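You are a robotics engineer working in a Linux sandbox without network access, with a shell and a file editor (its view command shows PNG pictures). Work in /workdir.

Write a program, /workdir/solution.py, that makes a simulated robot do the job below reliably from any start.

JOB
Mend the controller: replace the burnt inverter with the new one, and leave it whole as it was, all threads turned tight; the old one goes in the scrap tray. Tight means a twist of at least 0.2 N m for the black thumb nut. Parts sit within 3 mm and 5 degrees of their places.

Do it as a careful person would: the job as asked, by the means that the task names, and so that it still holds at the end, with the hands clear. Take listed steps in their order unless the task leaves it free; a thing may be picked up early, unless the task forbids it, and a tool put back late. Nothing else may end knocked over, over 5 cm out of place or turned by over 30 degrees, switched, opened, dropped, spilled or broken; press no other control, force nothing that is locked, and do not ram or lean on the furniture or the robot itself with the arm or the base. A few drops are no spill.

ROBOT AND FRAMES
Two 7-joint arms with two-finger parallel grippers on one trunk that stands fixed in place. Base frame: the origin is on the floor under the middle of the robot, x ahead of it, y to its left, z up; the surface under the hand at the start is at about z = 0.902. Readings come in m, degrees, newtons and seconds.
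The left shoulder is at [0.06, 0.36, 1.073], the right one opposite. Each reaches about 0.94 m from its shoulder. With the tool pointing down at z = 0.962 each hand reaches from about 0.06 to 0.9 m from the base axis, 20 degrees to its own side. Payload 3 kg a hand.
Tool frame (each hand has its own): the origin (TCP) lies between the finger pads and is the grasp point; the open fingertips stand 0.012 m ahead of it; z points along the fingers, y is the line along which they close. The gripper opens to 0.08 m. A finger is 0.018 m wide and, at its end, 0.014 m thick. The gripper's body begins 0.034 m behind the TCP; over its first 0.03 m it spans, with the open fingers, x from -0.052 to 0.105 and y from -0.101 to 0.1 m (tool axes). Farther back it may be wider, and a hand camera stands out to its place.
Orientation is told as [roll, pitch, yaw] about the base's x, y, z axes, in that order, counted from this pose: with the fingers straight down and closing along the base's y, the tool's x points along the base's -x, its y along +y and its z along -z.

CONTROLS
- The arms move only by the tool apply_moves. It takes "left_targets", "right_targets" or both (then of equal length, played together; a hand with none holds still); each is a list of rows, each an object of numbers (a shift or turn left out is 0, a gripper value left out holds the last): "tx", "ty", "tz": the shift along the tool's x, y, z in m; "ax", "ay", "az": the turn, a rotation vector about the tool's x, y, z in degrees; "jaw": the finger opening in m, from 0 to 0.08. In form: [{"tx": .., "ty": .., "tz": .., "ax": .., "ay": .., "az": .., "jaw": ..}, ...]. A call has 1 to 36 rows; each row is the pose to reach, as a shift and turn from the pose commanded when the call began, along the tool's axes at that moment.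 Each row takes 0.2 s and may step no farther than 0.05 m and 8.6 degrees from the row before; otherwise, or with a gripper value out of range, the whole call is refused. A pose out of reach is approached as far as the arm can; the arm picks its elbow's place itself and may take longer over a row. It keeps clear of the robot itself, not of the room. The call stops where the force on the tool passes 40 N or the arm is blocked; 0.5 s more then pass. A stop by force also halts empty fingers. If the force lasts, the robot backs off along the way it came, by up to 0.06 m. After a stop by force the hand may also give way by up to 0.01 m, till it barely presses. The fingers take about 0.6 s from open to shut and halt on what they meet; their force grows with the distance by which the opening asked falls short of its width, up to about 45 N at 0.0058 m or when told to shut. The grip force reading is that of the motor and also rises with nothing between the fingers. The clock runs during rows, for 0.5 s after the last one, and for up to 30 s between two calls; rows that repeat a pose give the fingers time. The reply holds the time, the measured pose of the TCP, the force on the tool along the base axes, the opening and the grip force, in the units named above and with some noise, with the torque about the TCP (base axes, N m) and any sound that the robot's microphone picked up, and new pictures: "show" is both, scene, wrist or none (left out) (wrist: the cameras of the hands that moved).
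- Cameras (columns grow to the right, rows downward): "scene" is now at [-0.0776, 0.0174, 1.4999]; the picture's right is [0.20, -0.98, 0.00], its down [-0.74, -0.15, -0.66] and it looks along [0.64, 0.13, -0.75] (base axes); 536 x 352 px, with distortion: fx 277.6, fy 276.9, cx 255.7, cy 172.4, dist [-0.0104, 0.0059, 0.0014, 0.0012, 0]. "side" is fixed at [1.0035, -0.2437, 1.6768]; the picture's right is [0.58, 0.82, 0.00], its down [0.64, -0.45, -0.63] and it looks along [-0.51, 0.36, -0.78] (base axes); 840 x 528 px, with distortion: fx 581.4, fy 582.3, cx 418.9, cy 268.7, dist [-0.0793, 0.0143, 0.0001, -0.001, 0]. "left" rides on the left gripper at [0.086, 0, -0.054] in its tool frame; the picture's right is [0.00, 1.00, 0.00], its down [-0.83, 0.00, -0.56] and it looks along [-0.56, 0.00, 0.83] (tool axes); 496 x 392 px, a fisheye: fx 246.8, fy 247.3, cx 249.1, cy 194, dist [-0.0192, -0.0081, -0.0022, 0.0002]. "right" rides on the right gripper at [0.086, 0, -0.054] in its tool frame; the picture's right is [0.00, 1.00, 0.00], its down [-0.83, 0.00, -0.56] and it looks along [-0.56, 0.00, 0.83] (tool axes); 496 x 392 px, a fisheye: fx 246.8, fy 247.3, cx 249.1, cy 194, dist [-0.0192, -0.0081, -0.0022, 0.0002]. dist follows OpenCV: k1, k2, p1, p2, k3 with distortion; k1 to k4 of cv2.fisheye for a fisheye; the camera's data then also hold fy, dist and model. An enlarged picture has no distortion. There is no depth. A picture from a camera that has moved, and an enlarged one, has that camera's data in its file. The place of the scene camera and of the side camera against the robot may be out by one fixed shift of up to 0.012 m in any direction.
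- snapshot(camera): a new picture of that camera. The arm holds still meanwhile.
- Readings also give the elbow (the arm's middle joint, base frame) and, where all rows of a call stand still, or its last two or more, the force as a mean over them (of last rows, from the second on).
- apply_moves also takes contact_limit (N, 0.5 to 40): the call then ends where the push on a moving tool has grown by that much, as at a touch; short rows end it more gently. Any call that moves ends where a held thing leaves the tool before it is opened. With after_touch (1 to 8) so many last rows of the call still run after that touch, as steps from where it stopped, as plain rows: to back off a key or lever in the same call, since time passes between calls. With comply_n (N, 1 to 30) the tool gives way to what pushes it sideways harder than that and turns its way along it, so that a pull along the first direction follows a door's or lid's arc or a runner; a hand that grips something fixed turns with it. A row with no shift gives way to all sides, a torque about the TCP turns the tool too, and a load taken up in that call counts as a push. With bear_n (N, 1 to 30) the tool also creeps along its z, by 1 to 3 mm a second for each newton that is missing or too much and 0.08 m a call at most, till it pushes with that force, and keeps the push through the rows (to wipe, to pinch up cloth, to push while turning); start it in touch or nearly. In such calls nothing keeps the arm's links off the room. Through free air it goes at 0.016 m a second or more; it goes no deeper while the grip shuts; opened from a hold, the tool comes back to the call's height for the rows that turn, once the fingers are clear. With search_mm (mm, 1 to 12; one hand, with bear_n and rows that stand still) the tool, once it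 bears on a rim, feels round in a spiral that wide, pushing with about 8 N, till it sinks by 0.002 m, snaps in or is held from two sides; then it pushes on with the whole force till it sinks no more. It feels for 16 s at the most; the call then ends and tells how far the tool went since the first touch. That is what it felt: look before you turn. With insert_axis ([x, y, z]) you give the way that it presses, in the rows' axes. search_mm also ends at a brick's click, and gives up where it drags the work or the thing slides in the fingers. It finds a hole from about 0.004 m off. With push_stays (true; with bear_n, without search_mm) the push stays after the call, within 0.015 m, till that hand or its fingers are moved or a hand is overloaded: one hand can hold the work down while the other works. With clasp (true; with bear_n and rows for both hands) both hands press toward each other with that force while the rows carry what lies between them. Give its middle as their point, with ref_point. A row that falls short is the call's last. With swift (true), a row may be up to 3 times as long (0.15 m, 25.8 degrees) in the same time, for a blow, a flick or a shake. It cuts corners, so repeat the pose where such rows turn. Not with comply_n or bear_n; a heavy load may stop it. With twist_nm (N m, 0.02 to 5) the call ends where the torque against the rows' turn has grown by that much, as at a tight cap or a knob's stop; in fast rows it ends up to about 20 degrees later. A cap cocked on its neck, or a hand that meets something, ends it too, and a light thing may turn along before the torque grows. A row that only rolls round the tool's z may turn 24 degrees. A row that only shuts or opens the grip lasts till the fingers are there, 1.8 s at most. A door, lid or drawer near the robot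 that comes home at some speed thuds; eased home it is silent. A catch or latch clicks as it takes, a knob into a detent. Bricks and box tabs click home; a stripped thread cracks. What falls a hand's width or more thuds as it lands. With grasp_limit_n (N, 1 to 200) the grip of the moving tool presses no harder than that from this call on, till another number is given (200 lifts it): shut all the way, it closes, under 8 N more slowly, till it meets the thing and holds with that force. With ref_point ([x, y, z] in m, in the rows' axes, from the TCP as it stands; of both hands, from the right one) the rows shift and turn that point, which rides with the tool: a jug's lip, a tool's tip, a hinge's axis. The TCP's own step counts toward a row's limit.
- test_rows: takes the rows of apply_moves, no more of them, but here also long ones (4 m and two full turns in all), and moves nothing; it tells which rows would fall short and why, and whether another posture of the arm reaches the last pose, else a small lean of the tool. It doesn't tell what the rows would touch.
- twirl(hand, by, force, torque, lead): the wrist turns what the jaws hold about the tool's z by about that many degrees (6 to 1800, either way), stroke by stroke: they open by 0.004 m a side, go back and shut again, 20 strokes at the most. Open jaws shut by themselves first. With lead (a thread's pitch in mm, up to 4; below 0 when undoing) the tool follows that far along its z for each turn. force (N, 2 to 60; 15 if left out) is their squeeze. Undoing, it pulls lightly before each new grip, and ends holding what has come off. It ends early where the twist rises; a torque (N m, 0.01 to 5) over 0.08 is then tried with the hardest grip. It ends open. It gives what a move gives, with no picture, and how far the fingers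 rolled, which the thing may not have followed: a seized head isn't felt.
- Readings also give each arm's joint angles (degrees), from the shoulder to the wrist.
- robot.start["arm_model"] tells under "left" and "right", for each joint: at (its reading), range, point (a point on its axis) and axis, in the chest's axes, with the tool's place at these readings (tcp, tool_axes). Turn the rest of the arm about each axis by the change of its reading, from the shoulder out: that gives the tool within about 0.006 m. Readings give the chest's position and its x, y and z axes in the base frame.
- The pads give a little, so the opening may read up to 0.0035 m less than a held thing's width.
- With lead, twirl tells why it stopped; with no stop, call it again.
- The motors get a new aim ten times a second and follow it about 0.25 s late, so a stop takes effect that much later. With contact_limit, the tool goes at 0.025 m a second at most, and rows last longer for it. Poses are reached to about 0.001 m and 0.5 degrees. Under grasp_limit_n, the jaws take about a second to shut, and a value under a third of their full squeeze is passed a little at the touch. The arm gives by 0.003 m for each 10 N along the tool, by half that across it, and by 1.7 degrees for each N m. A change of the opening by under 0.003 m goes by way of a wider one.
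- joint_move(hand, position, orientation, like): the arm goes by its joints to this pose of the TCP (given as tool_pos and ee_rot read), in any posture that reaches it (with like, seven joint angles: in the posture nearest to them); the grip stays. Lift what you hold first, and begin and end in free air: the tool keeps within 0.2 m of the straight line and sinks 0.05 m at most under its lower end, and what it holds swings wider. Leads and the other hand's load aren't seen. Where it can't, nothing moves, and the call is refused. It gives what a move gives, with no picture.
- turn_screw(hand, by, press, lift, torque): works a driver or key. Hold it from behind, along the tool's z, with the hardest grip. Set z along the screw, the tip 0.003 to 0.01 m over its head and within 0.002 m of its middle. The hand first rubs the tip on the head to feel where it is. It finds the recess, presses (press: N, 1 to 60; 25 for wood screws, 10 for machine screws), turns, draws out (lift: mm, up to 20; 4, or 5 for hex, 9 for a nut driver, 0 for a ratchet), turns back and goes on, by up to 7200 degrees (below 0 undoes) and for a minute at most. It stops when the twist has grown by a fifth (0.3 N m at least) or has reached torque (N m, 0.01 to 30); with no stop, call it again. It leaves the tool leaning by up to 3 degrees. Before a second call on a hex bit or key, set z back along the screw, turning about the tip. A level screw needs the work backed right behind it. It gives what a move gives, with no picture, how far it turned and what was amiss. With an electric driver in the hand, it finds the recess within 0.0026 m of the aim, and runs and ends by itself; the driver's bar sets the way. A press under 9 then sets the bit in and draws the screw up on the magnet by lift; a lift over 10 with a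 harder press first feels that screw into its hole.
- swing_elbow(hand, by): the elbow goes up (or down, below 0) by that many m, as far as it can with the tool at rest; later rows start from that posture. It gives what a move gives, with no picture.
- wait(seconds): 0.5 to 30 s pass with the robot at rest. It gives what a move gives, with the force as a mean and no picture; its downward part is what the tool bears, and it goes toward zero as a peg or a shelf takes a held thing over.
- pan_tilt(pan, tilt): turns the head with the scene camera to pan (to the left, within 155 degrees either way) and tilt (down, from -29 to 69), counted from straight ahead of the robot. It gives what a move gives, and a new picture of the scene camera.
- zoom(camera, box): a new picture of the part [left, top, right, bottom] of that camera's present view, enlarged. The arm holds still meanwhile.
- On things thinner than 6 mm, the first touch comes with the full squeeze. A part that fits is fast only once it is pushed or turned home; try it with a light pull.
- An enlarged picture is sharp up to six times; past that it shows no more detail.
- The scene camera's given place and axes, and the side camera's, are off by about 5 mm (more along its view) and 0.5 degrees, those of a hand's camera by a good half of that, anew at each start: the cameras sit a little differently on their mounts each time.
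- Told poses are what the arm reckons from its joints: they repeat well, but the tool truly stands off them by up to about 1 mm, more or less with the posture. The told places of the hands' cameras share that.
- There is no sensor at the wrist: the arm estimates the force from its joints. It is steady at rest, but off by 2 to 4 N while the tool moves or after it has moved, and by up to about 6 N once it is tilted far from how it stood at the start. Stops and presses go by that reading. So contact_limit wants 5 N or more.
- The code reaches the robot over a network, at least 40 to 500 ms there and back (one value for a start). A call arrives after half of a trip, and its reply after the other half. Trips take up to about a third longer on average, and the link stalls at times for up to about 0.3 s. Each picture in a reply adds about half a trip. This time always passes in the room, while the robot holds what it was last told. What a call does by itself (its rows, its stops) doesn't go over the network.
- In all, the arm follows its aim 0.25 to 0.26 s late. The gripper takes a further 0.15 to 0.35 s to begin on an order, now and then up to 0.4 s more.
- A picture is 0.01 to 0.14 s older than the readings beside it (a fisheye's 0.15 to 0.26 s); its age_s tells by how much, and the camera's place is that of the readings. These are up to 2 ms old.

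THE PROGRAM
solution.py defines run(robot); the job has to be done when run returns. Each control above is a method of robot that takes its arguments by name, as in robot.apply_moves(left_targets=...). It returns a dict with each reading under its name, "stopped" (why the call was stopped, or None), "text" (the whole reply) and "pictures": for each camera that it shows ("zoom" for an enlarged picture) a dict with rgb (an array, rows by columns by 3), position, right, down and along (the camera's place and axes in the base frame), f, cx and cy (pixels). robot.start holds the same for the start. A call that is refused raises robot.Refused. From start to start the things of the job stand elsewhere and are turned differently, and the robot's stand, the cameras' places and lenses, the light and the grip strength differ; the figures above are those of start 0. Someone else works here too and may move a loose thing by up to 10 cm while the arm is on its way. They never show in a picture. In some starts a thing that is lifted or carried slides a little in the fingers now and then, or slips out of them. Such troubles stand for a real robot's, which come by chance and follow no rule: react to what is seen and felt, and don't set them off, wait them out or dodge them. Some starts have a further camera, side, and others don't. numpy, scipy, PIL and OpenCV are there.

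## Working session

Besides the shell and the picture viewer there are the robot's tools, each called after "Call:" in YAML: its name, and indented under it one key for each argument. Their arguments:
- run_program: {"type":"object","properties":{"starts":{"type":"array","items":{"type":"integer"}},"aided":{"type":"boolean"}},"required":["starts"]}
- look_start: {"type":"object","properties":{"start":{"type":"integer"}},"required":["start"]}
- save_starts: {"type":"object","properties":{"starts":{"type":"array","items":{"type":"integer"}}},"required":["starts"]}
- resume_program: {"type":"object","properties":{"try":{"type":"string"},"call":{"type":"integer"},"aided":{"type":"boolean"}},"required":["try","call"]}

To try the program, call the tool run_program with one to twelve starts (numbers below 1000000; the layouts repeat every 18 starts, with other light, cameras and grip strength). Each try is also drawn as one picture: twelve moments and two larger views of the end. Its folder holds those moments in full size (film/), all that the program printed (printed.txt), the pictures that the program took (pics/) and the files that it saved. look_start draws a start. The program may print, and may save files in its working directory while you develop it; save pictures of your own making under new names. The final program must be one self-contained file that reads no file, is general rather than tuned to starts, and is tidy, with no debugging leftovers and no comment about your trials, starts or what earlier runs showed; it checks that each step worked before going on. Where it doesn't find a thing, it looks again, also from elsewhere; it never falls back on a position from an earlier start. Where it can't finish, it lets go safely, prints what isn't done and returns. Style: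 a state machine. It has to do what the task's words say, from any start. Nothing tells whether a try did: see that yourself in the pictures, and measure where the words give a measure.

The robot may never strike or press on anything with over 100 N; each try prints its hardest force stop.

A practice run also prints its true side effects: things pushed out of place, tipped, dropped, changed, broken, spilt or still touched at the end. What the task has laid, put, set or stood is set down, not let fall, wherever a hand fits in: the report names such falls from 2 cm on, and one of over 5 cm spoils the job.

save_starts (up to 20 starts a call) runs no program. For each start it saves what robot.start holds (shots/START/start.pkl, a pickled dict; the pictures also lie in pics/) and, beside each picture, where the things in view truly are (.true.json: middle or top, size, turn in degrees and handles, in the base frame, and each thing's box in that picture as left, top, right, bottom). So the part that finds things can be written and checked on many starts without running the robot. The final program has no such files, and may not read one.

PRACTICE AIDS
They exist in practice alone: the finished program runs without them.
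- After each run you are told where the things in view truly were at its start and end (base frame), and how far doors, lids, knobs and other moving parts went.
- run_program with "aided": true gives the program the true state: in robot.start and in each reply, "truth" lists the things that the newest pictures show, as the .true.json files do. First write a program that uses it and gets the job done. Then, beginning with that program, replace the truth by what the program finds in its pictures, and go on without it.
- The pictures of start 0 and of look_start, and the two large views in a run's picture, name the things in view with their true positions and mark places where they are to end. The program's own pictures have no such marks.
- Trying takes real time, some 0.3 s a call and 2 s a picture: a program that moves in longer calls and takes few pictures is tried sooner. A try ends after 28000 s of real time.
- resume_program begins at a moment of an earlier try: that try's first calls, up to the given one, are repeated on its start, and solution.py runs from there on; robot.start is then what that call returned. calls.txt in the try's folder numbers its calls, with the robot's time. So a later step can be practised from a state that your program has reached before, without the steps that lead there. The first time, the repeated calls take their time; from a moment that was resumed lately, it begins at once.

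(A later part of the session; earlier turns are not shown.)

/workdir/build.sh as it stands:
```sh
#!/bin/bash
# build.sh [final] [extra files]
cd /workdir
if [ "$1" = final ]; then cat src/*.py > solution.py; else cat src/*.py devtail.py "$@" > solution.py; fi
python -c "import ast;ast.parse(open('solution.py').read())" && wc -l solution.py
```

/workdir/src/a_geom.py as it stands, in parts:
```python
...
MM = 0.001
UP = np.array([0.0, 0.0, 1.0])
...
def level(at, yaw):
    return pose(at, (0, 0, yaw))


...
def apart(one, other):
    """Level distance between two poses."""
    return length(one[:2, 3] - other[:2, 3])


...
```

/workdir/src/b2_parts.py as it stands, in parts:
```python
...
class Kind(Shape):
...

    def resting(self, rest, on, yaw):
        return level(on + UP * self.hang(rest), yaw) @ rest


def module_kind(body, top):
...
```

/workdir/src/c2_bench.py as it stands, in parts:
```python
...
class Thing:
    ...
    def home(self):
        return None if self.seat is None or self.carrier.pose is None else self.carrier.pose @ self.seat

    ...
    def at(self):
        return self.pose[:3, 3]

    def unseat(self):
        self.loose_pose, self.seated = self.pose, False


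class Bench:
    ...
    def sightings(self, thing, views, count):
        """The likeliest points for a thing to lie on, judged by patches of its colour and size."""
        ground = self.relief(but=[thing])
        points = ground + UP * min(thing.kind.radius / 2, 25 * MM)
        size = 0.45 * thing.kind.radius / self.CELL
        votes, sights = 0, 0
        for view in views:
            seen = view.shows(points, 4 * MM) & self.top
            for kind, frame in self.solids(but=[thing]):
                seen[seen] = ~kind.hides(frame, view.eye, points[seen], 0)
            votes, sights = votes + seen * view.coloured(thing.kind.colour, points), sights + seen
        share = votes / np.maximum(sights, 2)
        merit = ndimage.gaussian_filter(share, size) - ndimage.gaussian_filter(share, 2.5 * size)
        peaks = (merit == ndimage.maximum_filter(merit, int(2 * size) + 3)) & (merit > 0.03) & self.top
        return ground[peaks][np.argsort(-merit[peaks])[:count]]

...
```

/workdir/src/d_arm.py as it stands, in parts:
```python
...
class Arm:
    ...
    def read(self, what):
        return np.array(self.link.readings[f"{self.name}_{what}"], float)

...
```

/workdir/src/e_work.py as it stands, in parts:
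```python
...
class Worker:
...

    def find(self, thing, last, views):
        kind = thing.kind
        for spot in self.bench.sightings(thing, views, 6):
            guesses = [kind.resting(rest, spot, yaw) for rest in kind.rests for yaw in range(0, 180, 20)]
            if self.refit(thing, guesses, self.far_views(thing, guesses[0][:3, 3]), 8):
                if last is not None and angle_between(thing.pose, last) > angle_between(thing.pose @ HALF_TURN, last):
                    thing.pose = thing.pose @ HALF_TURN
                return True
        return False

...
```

```bash
cd /workdir && cat src/f_job.py
```

```text
# ---------------------------------------------------------------- the job

class Job(Worker):
    """The state machine. A state does what is still to do of its step, and names the next state."""

    PITCH = 1.25 * MM
    STROKE = 240           # a multiple of the 30 degrees between a nut's corners, which the pads' grooves take
    UNDO_STROKES = 11
    NUT_OPENING = 0.036
    LIGHT_GRIP = 12        # slips round a seated nut before the controller would turn with it
    TIGHT = 0.3            # N m; well over what is asked, as the torque reading is coarse
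    TRIES = 5

    def __init__(self, robot):
        self.base = Thing("controller", BASE)
        self.cover = Thing("cover", COVER, self.base, pose(UP * 51 * MM))
        self.nuts = [Thing("thumb nut", NUT, self.base, pose(np.array([end * STUD_X, 0, 85]) * MM))
                     for end in (1, -1)]
        self.burnt = Thing("burnt inverter", BURNT, self.base)
        self.sound = Thing("sound inverter", MODULE, self.base)
        self.spare = Thing("new inverter", MODULE, self.base)
        self.tray, self.holder = Thing("scrap tray", TRAY), Thing("spares holder", HOLDER)
        super().__init__(robot, [self.base, self.cover, *self.nuts, self.burnt, self.sound, self.spare,
                                 self.tray, self.holder])
        for part in (self.cover, *self.nuts):
            part.seated = True
        self.first_place, self.scrapped = None, False
        self.states = {"find the things": self.find_things,
                       "bring the controller within reach": self.draw_near,
                       "take the nuts off": self.remove_nuts,
                       "take the cover off": self.remove_cover,
                       "pull the burnt inverter": self.pull_burnt,
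                       "put the burnt inverter in the scrap tray": self.scrap_burnt,
                       "plug the new inverter in": self.fit_spare,
                       "put the cover on": self.fit_cover,
                       "do the nuts up tight": self.fit_nuts,
                       "put the controller back": self.put_back}

    def run(self):
        """Steps through the states. After trouble it looks again and repeats the state."""
        pending, failures = list(self.states), 0
        while pending and failures < self.TRIES:
            try:
                if failures:
                    self.clear_hands()
                    self.look_round()
                self.states[pending[0]]()
                pending, failures = pending[1:], 0
            except Trouble as trouble:
                print(f"{pending[0]}: {trouble}")
                failures += 1
        with contextlib.suppress(Trouble):
            self.clear_hands()
        print("Not done: " + "; ".join(pending) if pending else "The controller is mended.")

    def clear_hands(self):
        for arm in sorted(self.arms, key=lambda arm: arm.load is not None):
            if arm.load:
                with contextlib.suppress(Trouble):
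                    self.put_aside(arm)
            if arm.load:
                arm.move(shifted(arm.pose, UP * (Bench.HEIGHT - arm.pose[2, 3])), step=4 * MM, touch=6)
            if apart(arm.pose, arm.parking) > 0.01:
                arm.let_go()
                arm.park()

    def look_round(self):
        loose = [self.cover, self.spare, *self.nuts]
        needed = [self.cover if self.cover.seated else self.base] + [part for part in loose if not part.seated]
        scrap = [self.tray] + [self.burnt] * (self.burnt.seat is not None and not self.burnt.seated)
        if self.scrapped:
            self.survey(needed, also=[self.tray, self.holder])
        else:
            self.survey(needed + scrap, also=[self.holder])

    def handiest(self, at):
        return min(self.arms, key=lambda arm: length(at - arm.shoulder))

    def is_aside(self, thing):
        """Whether a thing lies on the bench, upright and clear of the controller."""
        low = thing.at[2] - thing.kind.hang(thing.pose) < Bench.HEIGHT + 3 * MM
        gap = BASE.distance(self.base.pose, place(thing.pose, thing.kind.skin)).min()
        return low and thing.pose[2, 2] > 0.98 and gap > 10 * MM

    def is_home(self, thing):
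        turn = min(angle_between(thing.pose @ flip, thing.home) for flip in (np.eye(4), HALF_TURN))
        return length((thing.pose - thing.home)[:3, 3]) < 2.5 * MM and turn < 4

    # the states

    def find_things(self):
        if any(thing.pose is None for thing in (self.base, self.spare, self.tray)):
            self.look_round()
        self.first_place = self.base.pose

    def draw_near(self):
        if self.in_reach(self.base.pose, 0):
            return
        for distance, way in itertools.product(np.arange(10, 101, 5) * MM, (180, 150, -150, 120, -120)):
            goal = shifted(self.base.pose, level((0, 0, 0), way)[:3, 0] * distance)
            others = self.bench.solids(but=[self.base, self.cover, *self.nuts])
            points = np.vstack([self.bench.clutter] + [place(frame, kind.skin) for kind, frame in others])
            if self.in_reach(goal, 5 * MM) and BASE.distance(goal, points).min() > 8 * MM:
                self.shift_controller(goal)
                return
        raise Trouble("the controller is out of reach")

    def remove_nuts(self):
        for nut in self.nuts:
            if self.on_stud(nut):
                self.put_aside(self.unscrew(nut), shun=self.spare.at)
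            elif not self.is_aside(nut):
                self.put_aside(self.take(nut)[0], shun=self.spare.at)

    def remove_cover(self):
        if not self.is_aside(self.cover):
            self.put_aside(self.take(self.cover)[0], shun=self.spare.at)

    def pull_burnt(self):
        if self.burnt.seat is None:
            self.tell_modules()
        if not self.is_home(self.burnt):
            return
        self.burnt.seated = True
        puller, grip, hold = self.plan_pull()
        helper = self.other(puller)
        puller.park()
        self.locate(helper, self.base, self.base.pose @ hold)
        self.reach_round(helper, self.base.pose @ hold, 0.028)
        unloaded = helper.wrench()[0]
        helper.jaws(0)
        if not 3 * MM < helper.width < 11 * MM:
            raise Trouble("the fingers did not close on the stud")
        pressed = helper.press(22, unloaded)
        self.locate(puller, self.base, self.burnt.pose @ grip.frame)
        self.reach_round(puller, self.burnt.pose @ grip.frame, opening_for(grip))
        puller.seize(self.burnt, grip)
        puller.move(shifted(puller.pose, UP * 18 * MM), step=1.5 * MM)
        helper.ease_off(pressed)
        helper.jaws(0.028)
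        helper.move(helper.pose @ pose((0, 0, -0.06)))
        helper.park()

    def scrap_burnt(self):
        if not any(arm.load for arm in self.arms) and self.in_tray(self.burnt):
            self.scrapped = True
            return
        arm = next((arm for arm in self.arms if arm.load), None) or self.take(self.burnt, self.tray_places())[0]
        if not self.plan_scrap(arm):
            self.put_aside(arm, shun=self.spare.at)
            arm = self.take(self.burnt, self.tray_places())[0]
        self.locate(arm, self.tray, self.plan_scrap(arm, must=True).goal @ inverse(arm.load_pose))
        self.set_down(arm, self.plan_scrap(arm, must=True).goal)
        self.scrapped = self.in_tray(self.burnt)
        if not self.scrapped:
            raise Trouble("the burnt inverter is not in the tray")

    def fit_spare(self):
        if not self.is_home(self.spare):
            arm, _ = self.take(self.spare, [self.spare.home])
            self.plug_in(arm)
            arm.let_go()
            self.check_home(arm, self.spare)
        self.spare.seated = True

    def fit_cover(self):
        if not self.is_home(self.cover):
            arm, _ = self.take(self.cover, [self.cover.home])
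            self.locate(arm, self.base, self.cover.home @ inverse(arm.load_pose))
            self.slip_on(arm, self.cover.home, above=24 * MM, within=3 * MM)
            arm.let_go()
            self.check_home(arm, self.cover)
        self.cover.seated = True

    def fit_nuts(self):
        for nut in self.nuts:
            if not self.on_stud(nut):
                self.start_nut(nut)
            if not nut.seated:
                self.screw_down(nut)

    def put_back(self):
        if apart(self.base.pose, self.first_place) > 0.035 or angle_between(self.base.pose, self.first_place) > 20:
            self.shift_controller(self.first_place)

    # the controller as a whole

    def in_reach(self, frame, spare):
        """Whether, with the controller there, an upright hand can work on each stud and on the cover."""
        spots = place(frame, np.array([(STUD_X, 0, 125), (-STUD_X, 0, 125), (0, 0, 125)]) * MM)
        return all(self.handiest(spot).stretch(tool_pose(spot, 0)) < Arm.STRETCH - spare for spot in spots)

    def shift_controller(self, goal):
        """Eases the shut controller along the bench by its cover."""
        target = goal @ self.cover.seat
        plans = [(arm.stretch(self.cover.pose @ grip.frame) + grip.cost / 50, arm, grip)
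                 for arm, grip in itertools.product(self.arms, COVER.grips)
                 if abs(arm.roll(target @ grip.frame)) < 120]
        _, arm, grip = min(plans, key=lambda plan: plan[0])
        self.other(arm).park()
        self.locate(arm, self.cover, self.cover.pose @ grip.frame)
        self.reach_round(arm, self.cover.pose @ grip.frame, 0.08)
        arm.jaws(0)
        tool = target @ grip.frame
        tool[2, 3] = arm.pose[2, 3]
        arm.move(shifted(arm.pose, UP * 2 * MM), shifted(tool, UP * 2 * MM), tool, step=3 * MM)
        arm.let_go()
        self.base.pose = goal
        self.locate(arm, self.cover, tool)

    def check_home(self, arm, part):
        """Measures a part and the controller in the same views."""
        part.pose = part.home
        views = self.close_views(arm, arm.pose, part.at, part.kind.radius + 30 * MM, [part, self.base])
        if self.refit(part, [part.home], views, 3):
            for view in views:
                view.blockers.append((part.kind, part.pose))
            self.refit(self.base, [self.base.pose], views, 2)
            if self.is_home(part):
                return
        raise Trouble(f"the {part.name} does not sit in its place")

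    def slip_on(self, arm, goal, above, within, push=6):
        """Lowers the load from just above its goal till it is nearly there, feeling round if it catches."""
        arm.travel(goal @ inverse(arm.load_pose))
        arm.measure_load()
        arm.travel(goal @ inverse(arm.load_pose))
        arm.lower(shifted(goal, UP * above) @ inverse(arm.load_pose))
        for offset in ((0, 0), *disc(2.4, sides=4), *disc(4.4, sides=8)):
            arm.measure_load()
            tool = goal @ pose(np.append(offset, 0) * MM) @ inverse(arm.load_pose)
            arm.settle(shifted(tool, UP * above), 0.3 * MM)
            arm.move(shifted(tool, -UP * (2 * MM + push * Arm.GIVE[2])), step=1.5 * MM, touch=push)
            if arm.pose[2, 3] - tool[2, 3] < within:
                return
            arm.move(shifted(tool, UP * above))
        raise Trouble(f"the {arm.load.name} does not go into its place")

    # the inverters

    def tell_modules(self):
        """Sees which inverter is the burnt one, and which way the sound one's label reads."""
        arm = self.handiest(self.base.at)
        self.other(arm).park()
        tools = [self.base.pose @ tool_pose(UP * 0.14, yaw, lean) for yaw in (90, -90) for lean in (0, 15, 30)]
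        views = self.locate(arm, self.base, min(tools, key=arm.strain))
        seats = [pose(np.array([end * SOCKET_X, 0, 47]) * MM) for end in (1, -1)]
        scorch = [likeness(BURNT, self.base.pose @ seat, 1, views) for seat in seats]
        if abs(scorch[0] - scorch[1]) < 0.2:
            raise Trouble("it is not clear which inverter is burnt")
        self.burnt.seat, self.sound.seat = seats if scorch[0] > scorch[1] else seats[::-1]
        self.spare.seat = self.burnt.seat
        self.burnt.seated = self.sound.seated = True
        self.lettering = label_patch(views[0], self.sound.pose)

    def plan_pull(self):
        """One hand on the burnt inverter, the other on the far stud, to keep the controller down."""
        stud = np.array([np.sign(self.sound.seat[0, 3]) * STUD_X, 0, STUD_TOP - 11]) * MM
        holds = [tool_pose(stud, yaw, lean) for yaw in range(0, 360, 15) for lean in (-45, -35, -25, 25, 35, 45)]
        holds = [hold for hold in holds if hold[0, 2] * stud[0] < 0]
        planner = Planner(self.bench, self.burnt, itertools.product(self.arms, BURNT.grips))
        options = [(pull.cost + self.other(pull.arm).strain(self.base.pose @ hold), pull, hold)
                   for pull in planner.holds(self.burnt.pose) for hold in holds]
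        for cost, pull, hold in sorted(options, key=lambda option: option[0]):
            pulling, holding = self.burnt.pose @ pull.grip.frame, self.base.pose @ hold
            wrists = place(pulling, -UP * Arm.WRIST_BACK) - place(holding, -UP * Arm.WRIST_BACK)
            beside = [(hand_shape(55), shifted(pulling, UP * rise)) for rise in (0, 0.03, 0.06)]
            if (cost < np.inf and pull.arm.side * wrists[1] > 0.1 and length(wrists) > 0.2
                    and self.bench.leaves_room(holding, 0.028, beside=beside)):
                return pull.arm, pull.grip, hold
        raise Trouble("the two hands find no room at the controller")

    def tray_places(self):
        floor = [place(self.tray.pose, np.array([x, 0, -13]) * MM) for x in (0, 20, -20)]
        return [BURNT.resting(BURNT.rests[0], spot, yaw) for spot in floor for yaw in range(0, 360, 30)]

    def plan_scrap(self, arm, must=False):
        holds = [Plan(0, arm, Grip(inverse(arm.load_pose), arm.width, 0), arm.pose @ arm.load_pose)]
        plan = Planner(self.bench, self.burnt, []).carry(holds, self.tray_places())
        if must and not plan:
            raise Trouble("the scrap tray is out of reach")
        return plan

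    def in_tray(self, thing):
        return (abs(place(inverse(self.tray.pose), thing.at)) < np.array([58, 48, 18]) * MM).all()

    def plug_in(self, arm):
        socket = self.spare.home
        views = self.close_views(arm, socket @ inverse(arm.load_pose), socket[:3, 3] - UP * 12 * MM, 0.06, [self.base])
        if not self.refit(self.base, [self.base.pose], views, 3):
            raise Trouble("the controller is not where it was")
        self.slip_on(arm, self.spare.home, above=14 * MM, within=3 * MM, push=24)

    # the thumb nuts

    def on_stud(self, nut):
        return apart(nut.pose, nut.home) < 4 * MM and -3 * MM < nut.at[2] - nut.home[2, 3] < 14 * MM

    def nut_tool(self, arm, nut, way):
        """The upright grasp on two corners of a nut from which a stroke in this way begins."""
        yaw = arm.middle_yaw(nut.at) - way * self.STROKE / 2
        return tool_pose(nut.at + UP * 8 * MM, yaw + wrap(heading(nut.pose[:, 0]) - yaw, 30))

    def reach_nut(self, nut, way):
        arm = self.handiest(nut.at)
        self.other(arm).park()
        nut.unseat()
        self.locate(arm, nut, self.nut_tool(arm, nut, way))
        self.reach_round(arm, self.nut_tool(arm, nut, way), self.NUT_OPENING + 5 * MM)
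        return arm

    def stroke(self, arm, back, turn, rise, grip):
        """Opens, rolls back, grips, and turns; angles count anticlockwise from above."""
        def rolls(start, end):
            return np.linspace(start, end, int(np.ceil(abs(end - start) / 24)) + 1)[1:]

        rows = [row(STILL, jaw=self.NUT_OPENING)] * bool(back)
        rows += [row((0, 0, 0, 0, 0, -yaw)) for yaw in rolls(0, back)]
        rows += [row((0, 0, 0, 0, 0, -back), jaw=0.0)]
        rows += [row((0, 0, -rise * (yaw - back) / turn, 0, 0, -yaw)) for yaw in rolls(back, back + turn)]
        arm.play(rows, grasp_limit_n=grip)

    def unscrew(self, nut):
        """Ends with the nut in the hand, above its stud."""
        arm = self.reach_nut(nut, 1)
        lead = self.PITCH * self.STROKE / 360
        self.stroke(arm, 0, self.STROKE, lead, self.LIGHT_GRIP + 5)
        for strokes in (self.UNDO_STROKES - 1, 1, 1):
            for _ in range(strokes):
                self.stroke(arm, -self.STROKE, self.STROKE, lead, self.LIGHT_GRIP + 5)
            arm.jaws(0)
            start = arm.pose
            if not arm.move(shifted(start, UP * 7 * MM), step=MM, touch=5):
                arm.seize(nut, NUT.grips[0])
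                arm.rise()
                return arm
            arm.move(start, step=2 * MM, touch=8)
            lead = 0
        raise Trouble("the nut does not come off its stud")

    def start_nut(self, nut):
        """Slips a nut over its stud's tip, down to the thread."""
        seats = [nut.home @ flip @ level(UP * 0, yaw) for yaw in range(0, 360, 30)
                 for flip in (np.eye(4), pose(turn=(180, 0, 0)))]
        arm, goal = self.take(nut, seats)
        tip = shifted(nut.home, UP * 11 * MM)
        views = self.close_views(arm, shifted(goal, UP * 0.045) @ inverse(arm.load_pose), tip[:3, 3], 35 * MM,
                                 [self.base, self.cover])
        if not self.refit(self.cover, [self.cover.pose], views, 2):
            raise Trouble("the controller is not where it was")
        tip, match = fit_edges(STUD, shifted(nut.home, UP * 11 * MM), views, (0.6, 0.6, 0.4, 0, 0, 0))
        goal[:3, 3] = tip[:3, 3] - UP * 4 * MM
        self.slip_on(arm, goal, above=15 * MM, within=5 * MM, push=5)
        arm.let_go()

    def screw_down(self, nut):
        arm = self.reach_nut(nut, -1)
        gap, lead = max(0.0, nut.at[2] - nut.home[2, 3]), self.PITCH * (self.STROKE - 15) / 360
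        narrowest = np.inf
        for count in range(int(gap / lead) + 5):
            back = self.STROKE - 30 * (count % 2) if count else 0
            self.stroke(arm, back, 15 - self.STROKE, -min(gap, lead), self.LIGHT_GRIP)
            gap, narrowest = max(0.0, gap - lead), min(narrowest, arm.width)
            if gap < 1.5 * MM and arm.width > narrowest + 0.5 * MM:
                break
        tight = self.tighten(arm)
        arm.let_go()
        nut.pose = nut.home
        self.locate(arm, nut, arm.pose)
        if not tight or nut.at[2] - nut.home[2, 3] > 2 * MM:
            raise Trouble("the nut is not tight on the cover")
        self.base.pose = shifted(self.base.pose, (nut.pose - nut.home)[:3, 3] * (1, 1, 0))
        nut.seated = True

    def tighten(self, arm):
        """Turns in small steps with a firm grip, pressing the controller to the bench, till the twist is felt."""
        arm.play([row(STILL, jaw=self.NUT_OPENING)] + [row((0, 0, 0, 0, 0, -yaw)) for yaw in range(20, 151, 20)])
        unloaded, untwisted = arm.wrench(1.5)
        arm.jaws(0)
        pressed = arm.press(15, unloaded)
        twists = [0.0]
        while len(twists) < 20 and twists[-1] < self.TIGHT:
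            arm.play([row((0, 0, 0, 0, 0, 3)), row((0, 0, 0, 0, 0, 6))])
            twists.append(arm.wrench(1.5)[1][2] - untwisted[2])
        arm.ease_off(pressed)
        return max(twists) >= 0.8 * self.TIGHT


def run(robot):
    Job(robot).run()
```

View /workdir/runs/018_start3/film.png

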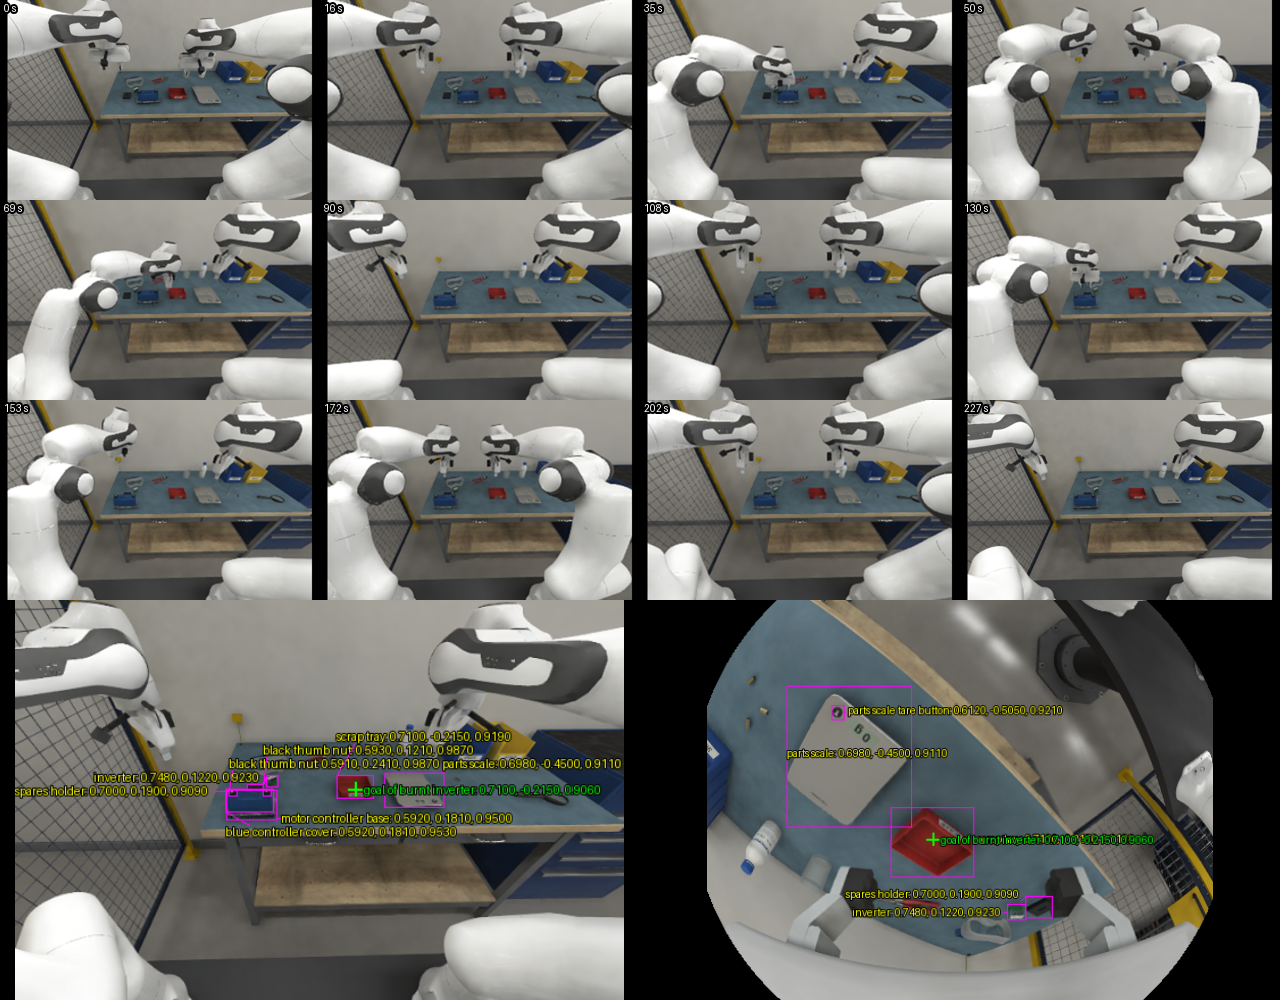

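```bash
cd /workdir && python - <<'E'
import re
def sub(f,a,b,n=1):
    s=open(f).read(); assert s.count(a)>=1,(f,a); open(f,'w').write(s.replace(a,b) if n==0 else s.replace(a,b,n))
sub('src/e_work.py',"""            guesses = [kind.resting(rest, spot, yaw) for rest in kind.rests for yaw in range(0, 180, 20)]
""","""            guesses = [thing.resting(rest, spot, yaw) for rest in thing.kind.rests for yaw in range(0, 180, 20)]
""")
sub('src/e_work.py',"""    def find(self, thing, last, views):
        kind = thing.kind
""","""    def find(self, thing, last, views):
""")
sub('src/c2_bench.py',"""    def unseat(self):""","""    def resting(self, rest, on, yaw):
        return level(on, yaw) @ self.seat if self.seated else self.kind.resting(rest, on, yaw)

    def unseat(self):""")
sub('src/c2_bench.py',"points = ground + UP * min(thing.kind.radius / 2, 25 * MM)","points = ground + thing.resting(np.eye(4), 0 * UP, 0)[:3, 3] * 0.7")
sub('src/f_job.py',"apart(nut.pose, nut.home) < 4 * MM and -3 * MM < nut.at[2] - nut.home[2, 3] < 14 * MM","apart(nut.pose, nut.home) < 10 * MM and -8 * MM < nut.at[2] - nut.home[2, 3] < 15 * MM")
E
cat > ed.py <<'E'
def sub(f,a,b):
    f='/workdir/src/'+f if not f.startswith('/') and not f.startswith('dev') else f
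    s=open(f).read(); assert s.count(a)==1,(f,s.count(a),a); open(f,'w').write(s.replace(a,b))
E
cat t_find.py; cat vis.py; cat dat.py; ./build.sh
```

```text
from cal3 import *
import sys,time
ims=[]
for s in map(int,sys.argv[1:]):
    D=data(s); th=[Thing('blue controller cover',COVER),Thing('scrap tray',TRAY),Thing('spares holder',HOLDER),Thing('inverter',MODULE),Thing('motor controller base',BASE),Thing('n',NUT),Thing('n',NUT)]; B=Bench(th); vs=[]
    ds=[d for d in D if d['tag']=='wide'][:4]; T={t['name']:t for d in ds for t in d['truth']}
    for d in ds:
        E,_,_,_=fcal(D,d['arm'],FL); v=view(d,E); v.blockers=[(hand_shape(80),d['tool'])]; v.mat=B.mat_colour(v); vs.append(v)
    t0=time.time(); B.chart(vs); o=[]
    for t in th[:4]:
        c=B.sightings(t,vs,4); e=length((c-T[t.name]['centre'])[:,:2])*1000; o.append(e.astype(int))
        t.pose=level(T[t.name]['centre'],T[t.name]['yaw'])
        if t is th[0]: th[4].pose=t.pose@pose((0,0,-.051)); th[5].pose=t.pose@pose((.06,0,.034)); th[6].pose=t.pose@pose((-.06,0,.034))
    B.chart(vs); print(s,*o,round(time.time()-t0,1),[v.mat.astype(int).tolist() for v in vs[:2]])
    H=np.zeros(B.top.shape); np.maximum.at(H.ravel(),B.look_up(np.arange(H.size).reshape(H.shape),B.clutter),B.clutter[:,2]-.902)
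    ims.append(np.uint8(np.dstack([np.where(H>0,60+H*2200,0),B.bare*120,B.top*80+(B.relief()[...,2]-.902)*1700]))[::-1,::-1])
sheet([cv2.resize(i,None,fx=2,fy=2,interpolation=0) for i in ims],4,480)
import glob
for f in sorted(glob.glob('/workdir/src/*.py')): exec(compile(open(f).read(),f,'exec'))
from dat import *
from scipy import optimize
np.set_printoptions(precision=2,suppress=True,linewidth=160)
def over(view,items,scale=1):
    im=cv2.resize(np.uint8(view.rgb),None,fx=scale,fy=scale,interpolation=cv2.INTER_CUBIC)
    for k,(sh,fr) in enumerate(items):
        p,n=view.edges(sh,fr)
        for u in view.project(place(fr,p)): cv2.circle(im,tuple(np.int32(((u+.5)*scale-.5)*16)),20,[(255,255,0),(255,0,255),(0,255,255),(255,80,0)][k%4],-1,cv2.LINE_AA,4)
    return im
def tr(d,n): return [t for t in d['truth'] if t['name']==n]
import pickle,glob,numpy as np,cv2
def data(s):
    f=glob.glob(f'/workdir/runs/01[678]_start{s}/data.pkl')[0]
    return pickle.load(open(f,'rb'))
def sheet(ims,cols,w,out='/workdir/v/m.png'):
    ims=[cv2.resize(i,(w,int(i.shape[0]*w/i.shape[1])),interpolation=cv2.INTER_AREA) for i in ims]
    ims=[np.dstack([i]*3) if i.ndim==2 else i for i in ims]
    h=max(i.shape[0] for i in ims); R=(len(ims)+cols-1)//cols
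    S=np.zeros((R*h,cols*w,3),np.uint8)
    for k,i in enumerate(ims): S[k//cols*h:k//cols*h+i.shape[0],k%cols*w:k%cols*w+w]=i
    cv2.imwrite(out,S[...,::-1])
1514 solution.py
```

Call:
run_program:
  starts: [3,5,9]
  aided: true

```text
start 3: the program ran to its end; ended at 1162 s after 643 calls; force stops 0; side effects: none; picture: runs/019_start3/film.png
truly, at the start (base frame, m): motor controller base middle [0.645, 0.021, 0.95], turned -88.0 degrees; inverter middle [0.748, 0.122, 0.923], turned 38.0 degrees; blue controller cover middle [0.645, 0.021, 0.953], turned -88.0 degrees; black thumb nut middle [0.643, 0.08, 0.987], turned -88.0 degrees; black thumb nut middle [0.648, -0.039, 0.987], turned -88.0 degrees; scrap top [0.71, -0.215, 0.906], turned -90.0 degrees; scrap tray middle [0.71, -0.215, 0.919], turned -90.0 degrees; parts scale middle [0.698, -0.45, 0.911], turned -90.0 degrees; parts scale tare button middle [0.612, -0.505, 0.921], slid to -0.0 (shut 0.0, open 0.002); spares holder middle [0.7, 0.19, 0.909], turned -90.0 degrees; left rework bench drawer middle [0.696, -0.071, 0.778], slid to 0.0 (shut 0.0, open 0.415); safety goggles middle [0.898, 0.15, 0.939], turned -70.0 degrees; pliers middle [0.942, -0.105, 0.91], turned -60.0 degrees
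truly, at the end (base frame, m): motor controller base middle [0.647, 0.02, 0.95], turned -87.0 degrees; inverter middle [0.648, -0.001, 0.949], turned -87.0 degrees; blue controller cover middle [0.647, 0.02, 0.953], turned -87.0 degrees; black thumb nut middle [0.644, 0.08, 0.987], turned -31.0 degrees; black thumb nut middle [0.65, -0.04, 0.987], turned -62.0 degrees; burnt inverter middle [0.71, -0.195, 0.927], turned -90.0 degrees; scrap top [0.71, -0.215, 0.906], turned -90.0 degrees; parts scale tare button middle [0.612, -0.505, 0.921], slid to -0.0 (shut 0.0, open 0.002); parts scale middle [0.698, -0.45, 0.911], turned -90.0 degrees; scrap tray middle [0.71, -0.215, 0.919], turned -90.0 degrees; spares holder middle [0.693, 0.193, 0.909], turned -98.0 degrees
truly, parts that move: parts scale tare button slides from 0 (shut) to 2 (open) mm: -0 at the start, -0 to -0 on the way, -0 at the end; left rework bench drawer slides from 0 (shut) to 415 (open) mm: 0 at the start, 0 to 0 on the way, 0 at the end
take the cover off: the cover slipped out of the fingers
plug the new inverter in: the new inverter does not sit in its place
plug the new inverter in: the controller is not where it was
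do the nuts up tight: the nut is not tight on the cover
The controller is mended.

start 5: the program ran to its end; ended at 716 s after 380 calls; force stops 1, the hardest at 40 N; side effects: none; picture: runs/019_start5/film.png
truly, at the start (base frame, m): motor controller base middle [0.631, 0.109, 0.95], turned -37.0 degrees; inverter middle [0.731, 0.315, 0.923], turned 115.0 degrees; blue controller cover middle [0.631, 0.109, 0.953], turned -37.0 degrees; black thumb nut middle [0.583, 0.146, 0.987], turned -37.0 degrees; black thumb nut middle [0.678, 0.073, 0.987], turned -37.0 degrees; scrap top [0.653, -0.068, 0.906], turned 8.0 degrees; spares holder middle [0.7, 0.24, 0.909], turned -90.0 degrees; scrap tray middle [0.653, -0.068, 0.919], turned 8.0 degrees
truly, at the end (base frame, m): motor controller base middle [0.629, 0.109, 0.95], turned -37.0 degrees; inverter middle [0.613, 0.121, 0.949], turned -37.0 degrees; inverter middle [0.731, 0.315, 0.923], turned 115.0 degrees; blue controller cover middle [0.61, 0.34, 0.929], turned 0.0 degrees; black thumb nut middle [0.59, 0.26, 0.909], turned 90.0 degrees; black thumb nut middle [0.77, 0.139, 0.909], turned 89.0 degrees; burnt inverter middle [0.645, 0.097, 0.949], turned -37.0 degrees; scrap top [0.653, -0.068, 0.906], turned 8.0 degrees; parts scale tare button middle [0.612, -0.455, 0.921], slid to -0.0 (shut 0.0, open 0.002); parts scale middle [0.698, -0.4, 0.911], turned -90.0 degrees; spares holder middle [0.7, 0.24, 0.909], turned -90.0 degrees
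truly, parts that move: parts scale tare button slides from 0 (shut) to 2 (open) mm: -0 at the start, -0 to -0 on the way, -0 at the end; left rework bench drawer slides from 0 (shut) to 415 (open) mm: 0 at the start, 0 to 0 on the way, 0 at the end
take the cover off: there is no room to set the cover down
pull the burnt inverter: the right arm falls short of its goal
pull the burnt inverter: the right arm falls short of its goal
pull the burnt inverter: the right arm falls short of its goal
pull the burnt inverter: stopped in row 19 (left hand): the force on the tool passed its limit at 40 N (the readings are from after the stop) (forearm on the other arm); the commanded pose is now the measured one
pull the burnt inverter: the right arm falls short of its goal
Not done: pull the burnt inverter; put the burnt inverter in the scrap tray; plug the new inverter in; put the cover on; do the nuts up tight; put the controller back

start 9: the program ran to its end; ended at 1072 s after 592 calls; force stops 0; side effects: none; picture: runs/019_start9/film.png
truly, at the start (base frame, m): motor controller base middle [0.741, -0.114, 0.95], turned -91.0 degrees; inverter middle [0.659, -0.048, 0.923], turned -19.0 degrees; blue controller cover middle [0.741, -0.114, 0.953], turned -91.0 degrees; black thumb nut middle [0.742, -0.054, 0.987], turned -91.0 degrees; black thumb nut middle [0.74, -0.174, 0.987], turned -91.0 degrees; scrap top [0.76, -0.315, 0.906], turned -90.0 degrees; spares holder middle [0.75, 0.09, 0.909], turned -90.0 degrees; scrap tray middle [0.76, -0.315, 0.919], turned -90.0 degrees
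truly, at the end (base frame, m): motor controller base middle [0.735, -0.115, 0.95], turned -97.0 degrees; inverter middle [0.733, -0.135, 0.949], turned -97.0 degrees; blue controller cover middle [0.735, -0.115, 0.953], turned -97.0 degrees; black thumb nut middle [0.743, -0.056, 0.987], turned 148.0 degrees; black thumb nut middle [0.728, -0.175, 0.987], turned 26.0 degrees; burnt inverter middle [0.76, -0.296, 0.927], turned -90.0 degrees; scrap top [0.76, -0.315, 0.906], turned -90.0 degrees; scrap tray middle [0.76, -0.315, 0.919], turned -90.0 degrees; parts scale tare button middle [0.662, -0.605, 0.921], slid to -0.0 (shut 0.0, open 0.002)
truly, parts that move: left rework bench drawer slides from 0 (shut) to 415 (open) mm: 0 at the start, 0 to 0 on the way, 0 at the end; parts scale tare button slides from 0 (shut) to 2 (open) mm: -0 at the start, -0 to -0 on the way, -0 at the end
do the nuts up tight: the nut is not tight on the cover
do the nuts up tight: the thumb nut does not go into its place
The controller is mended.
```

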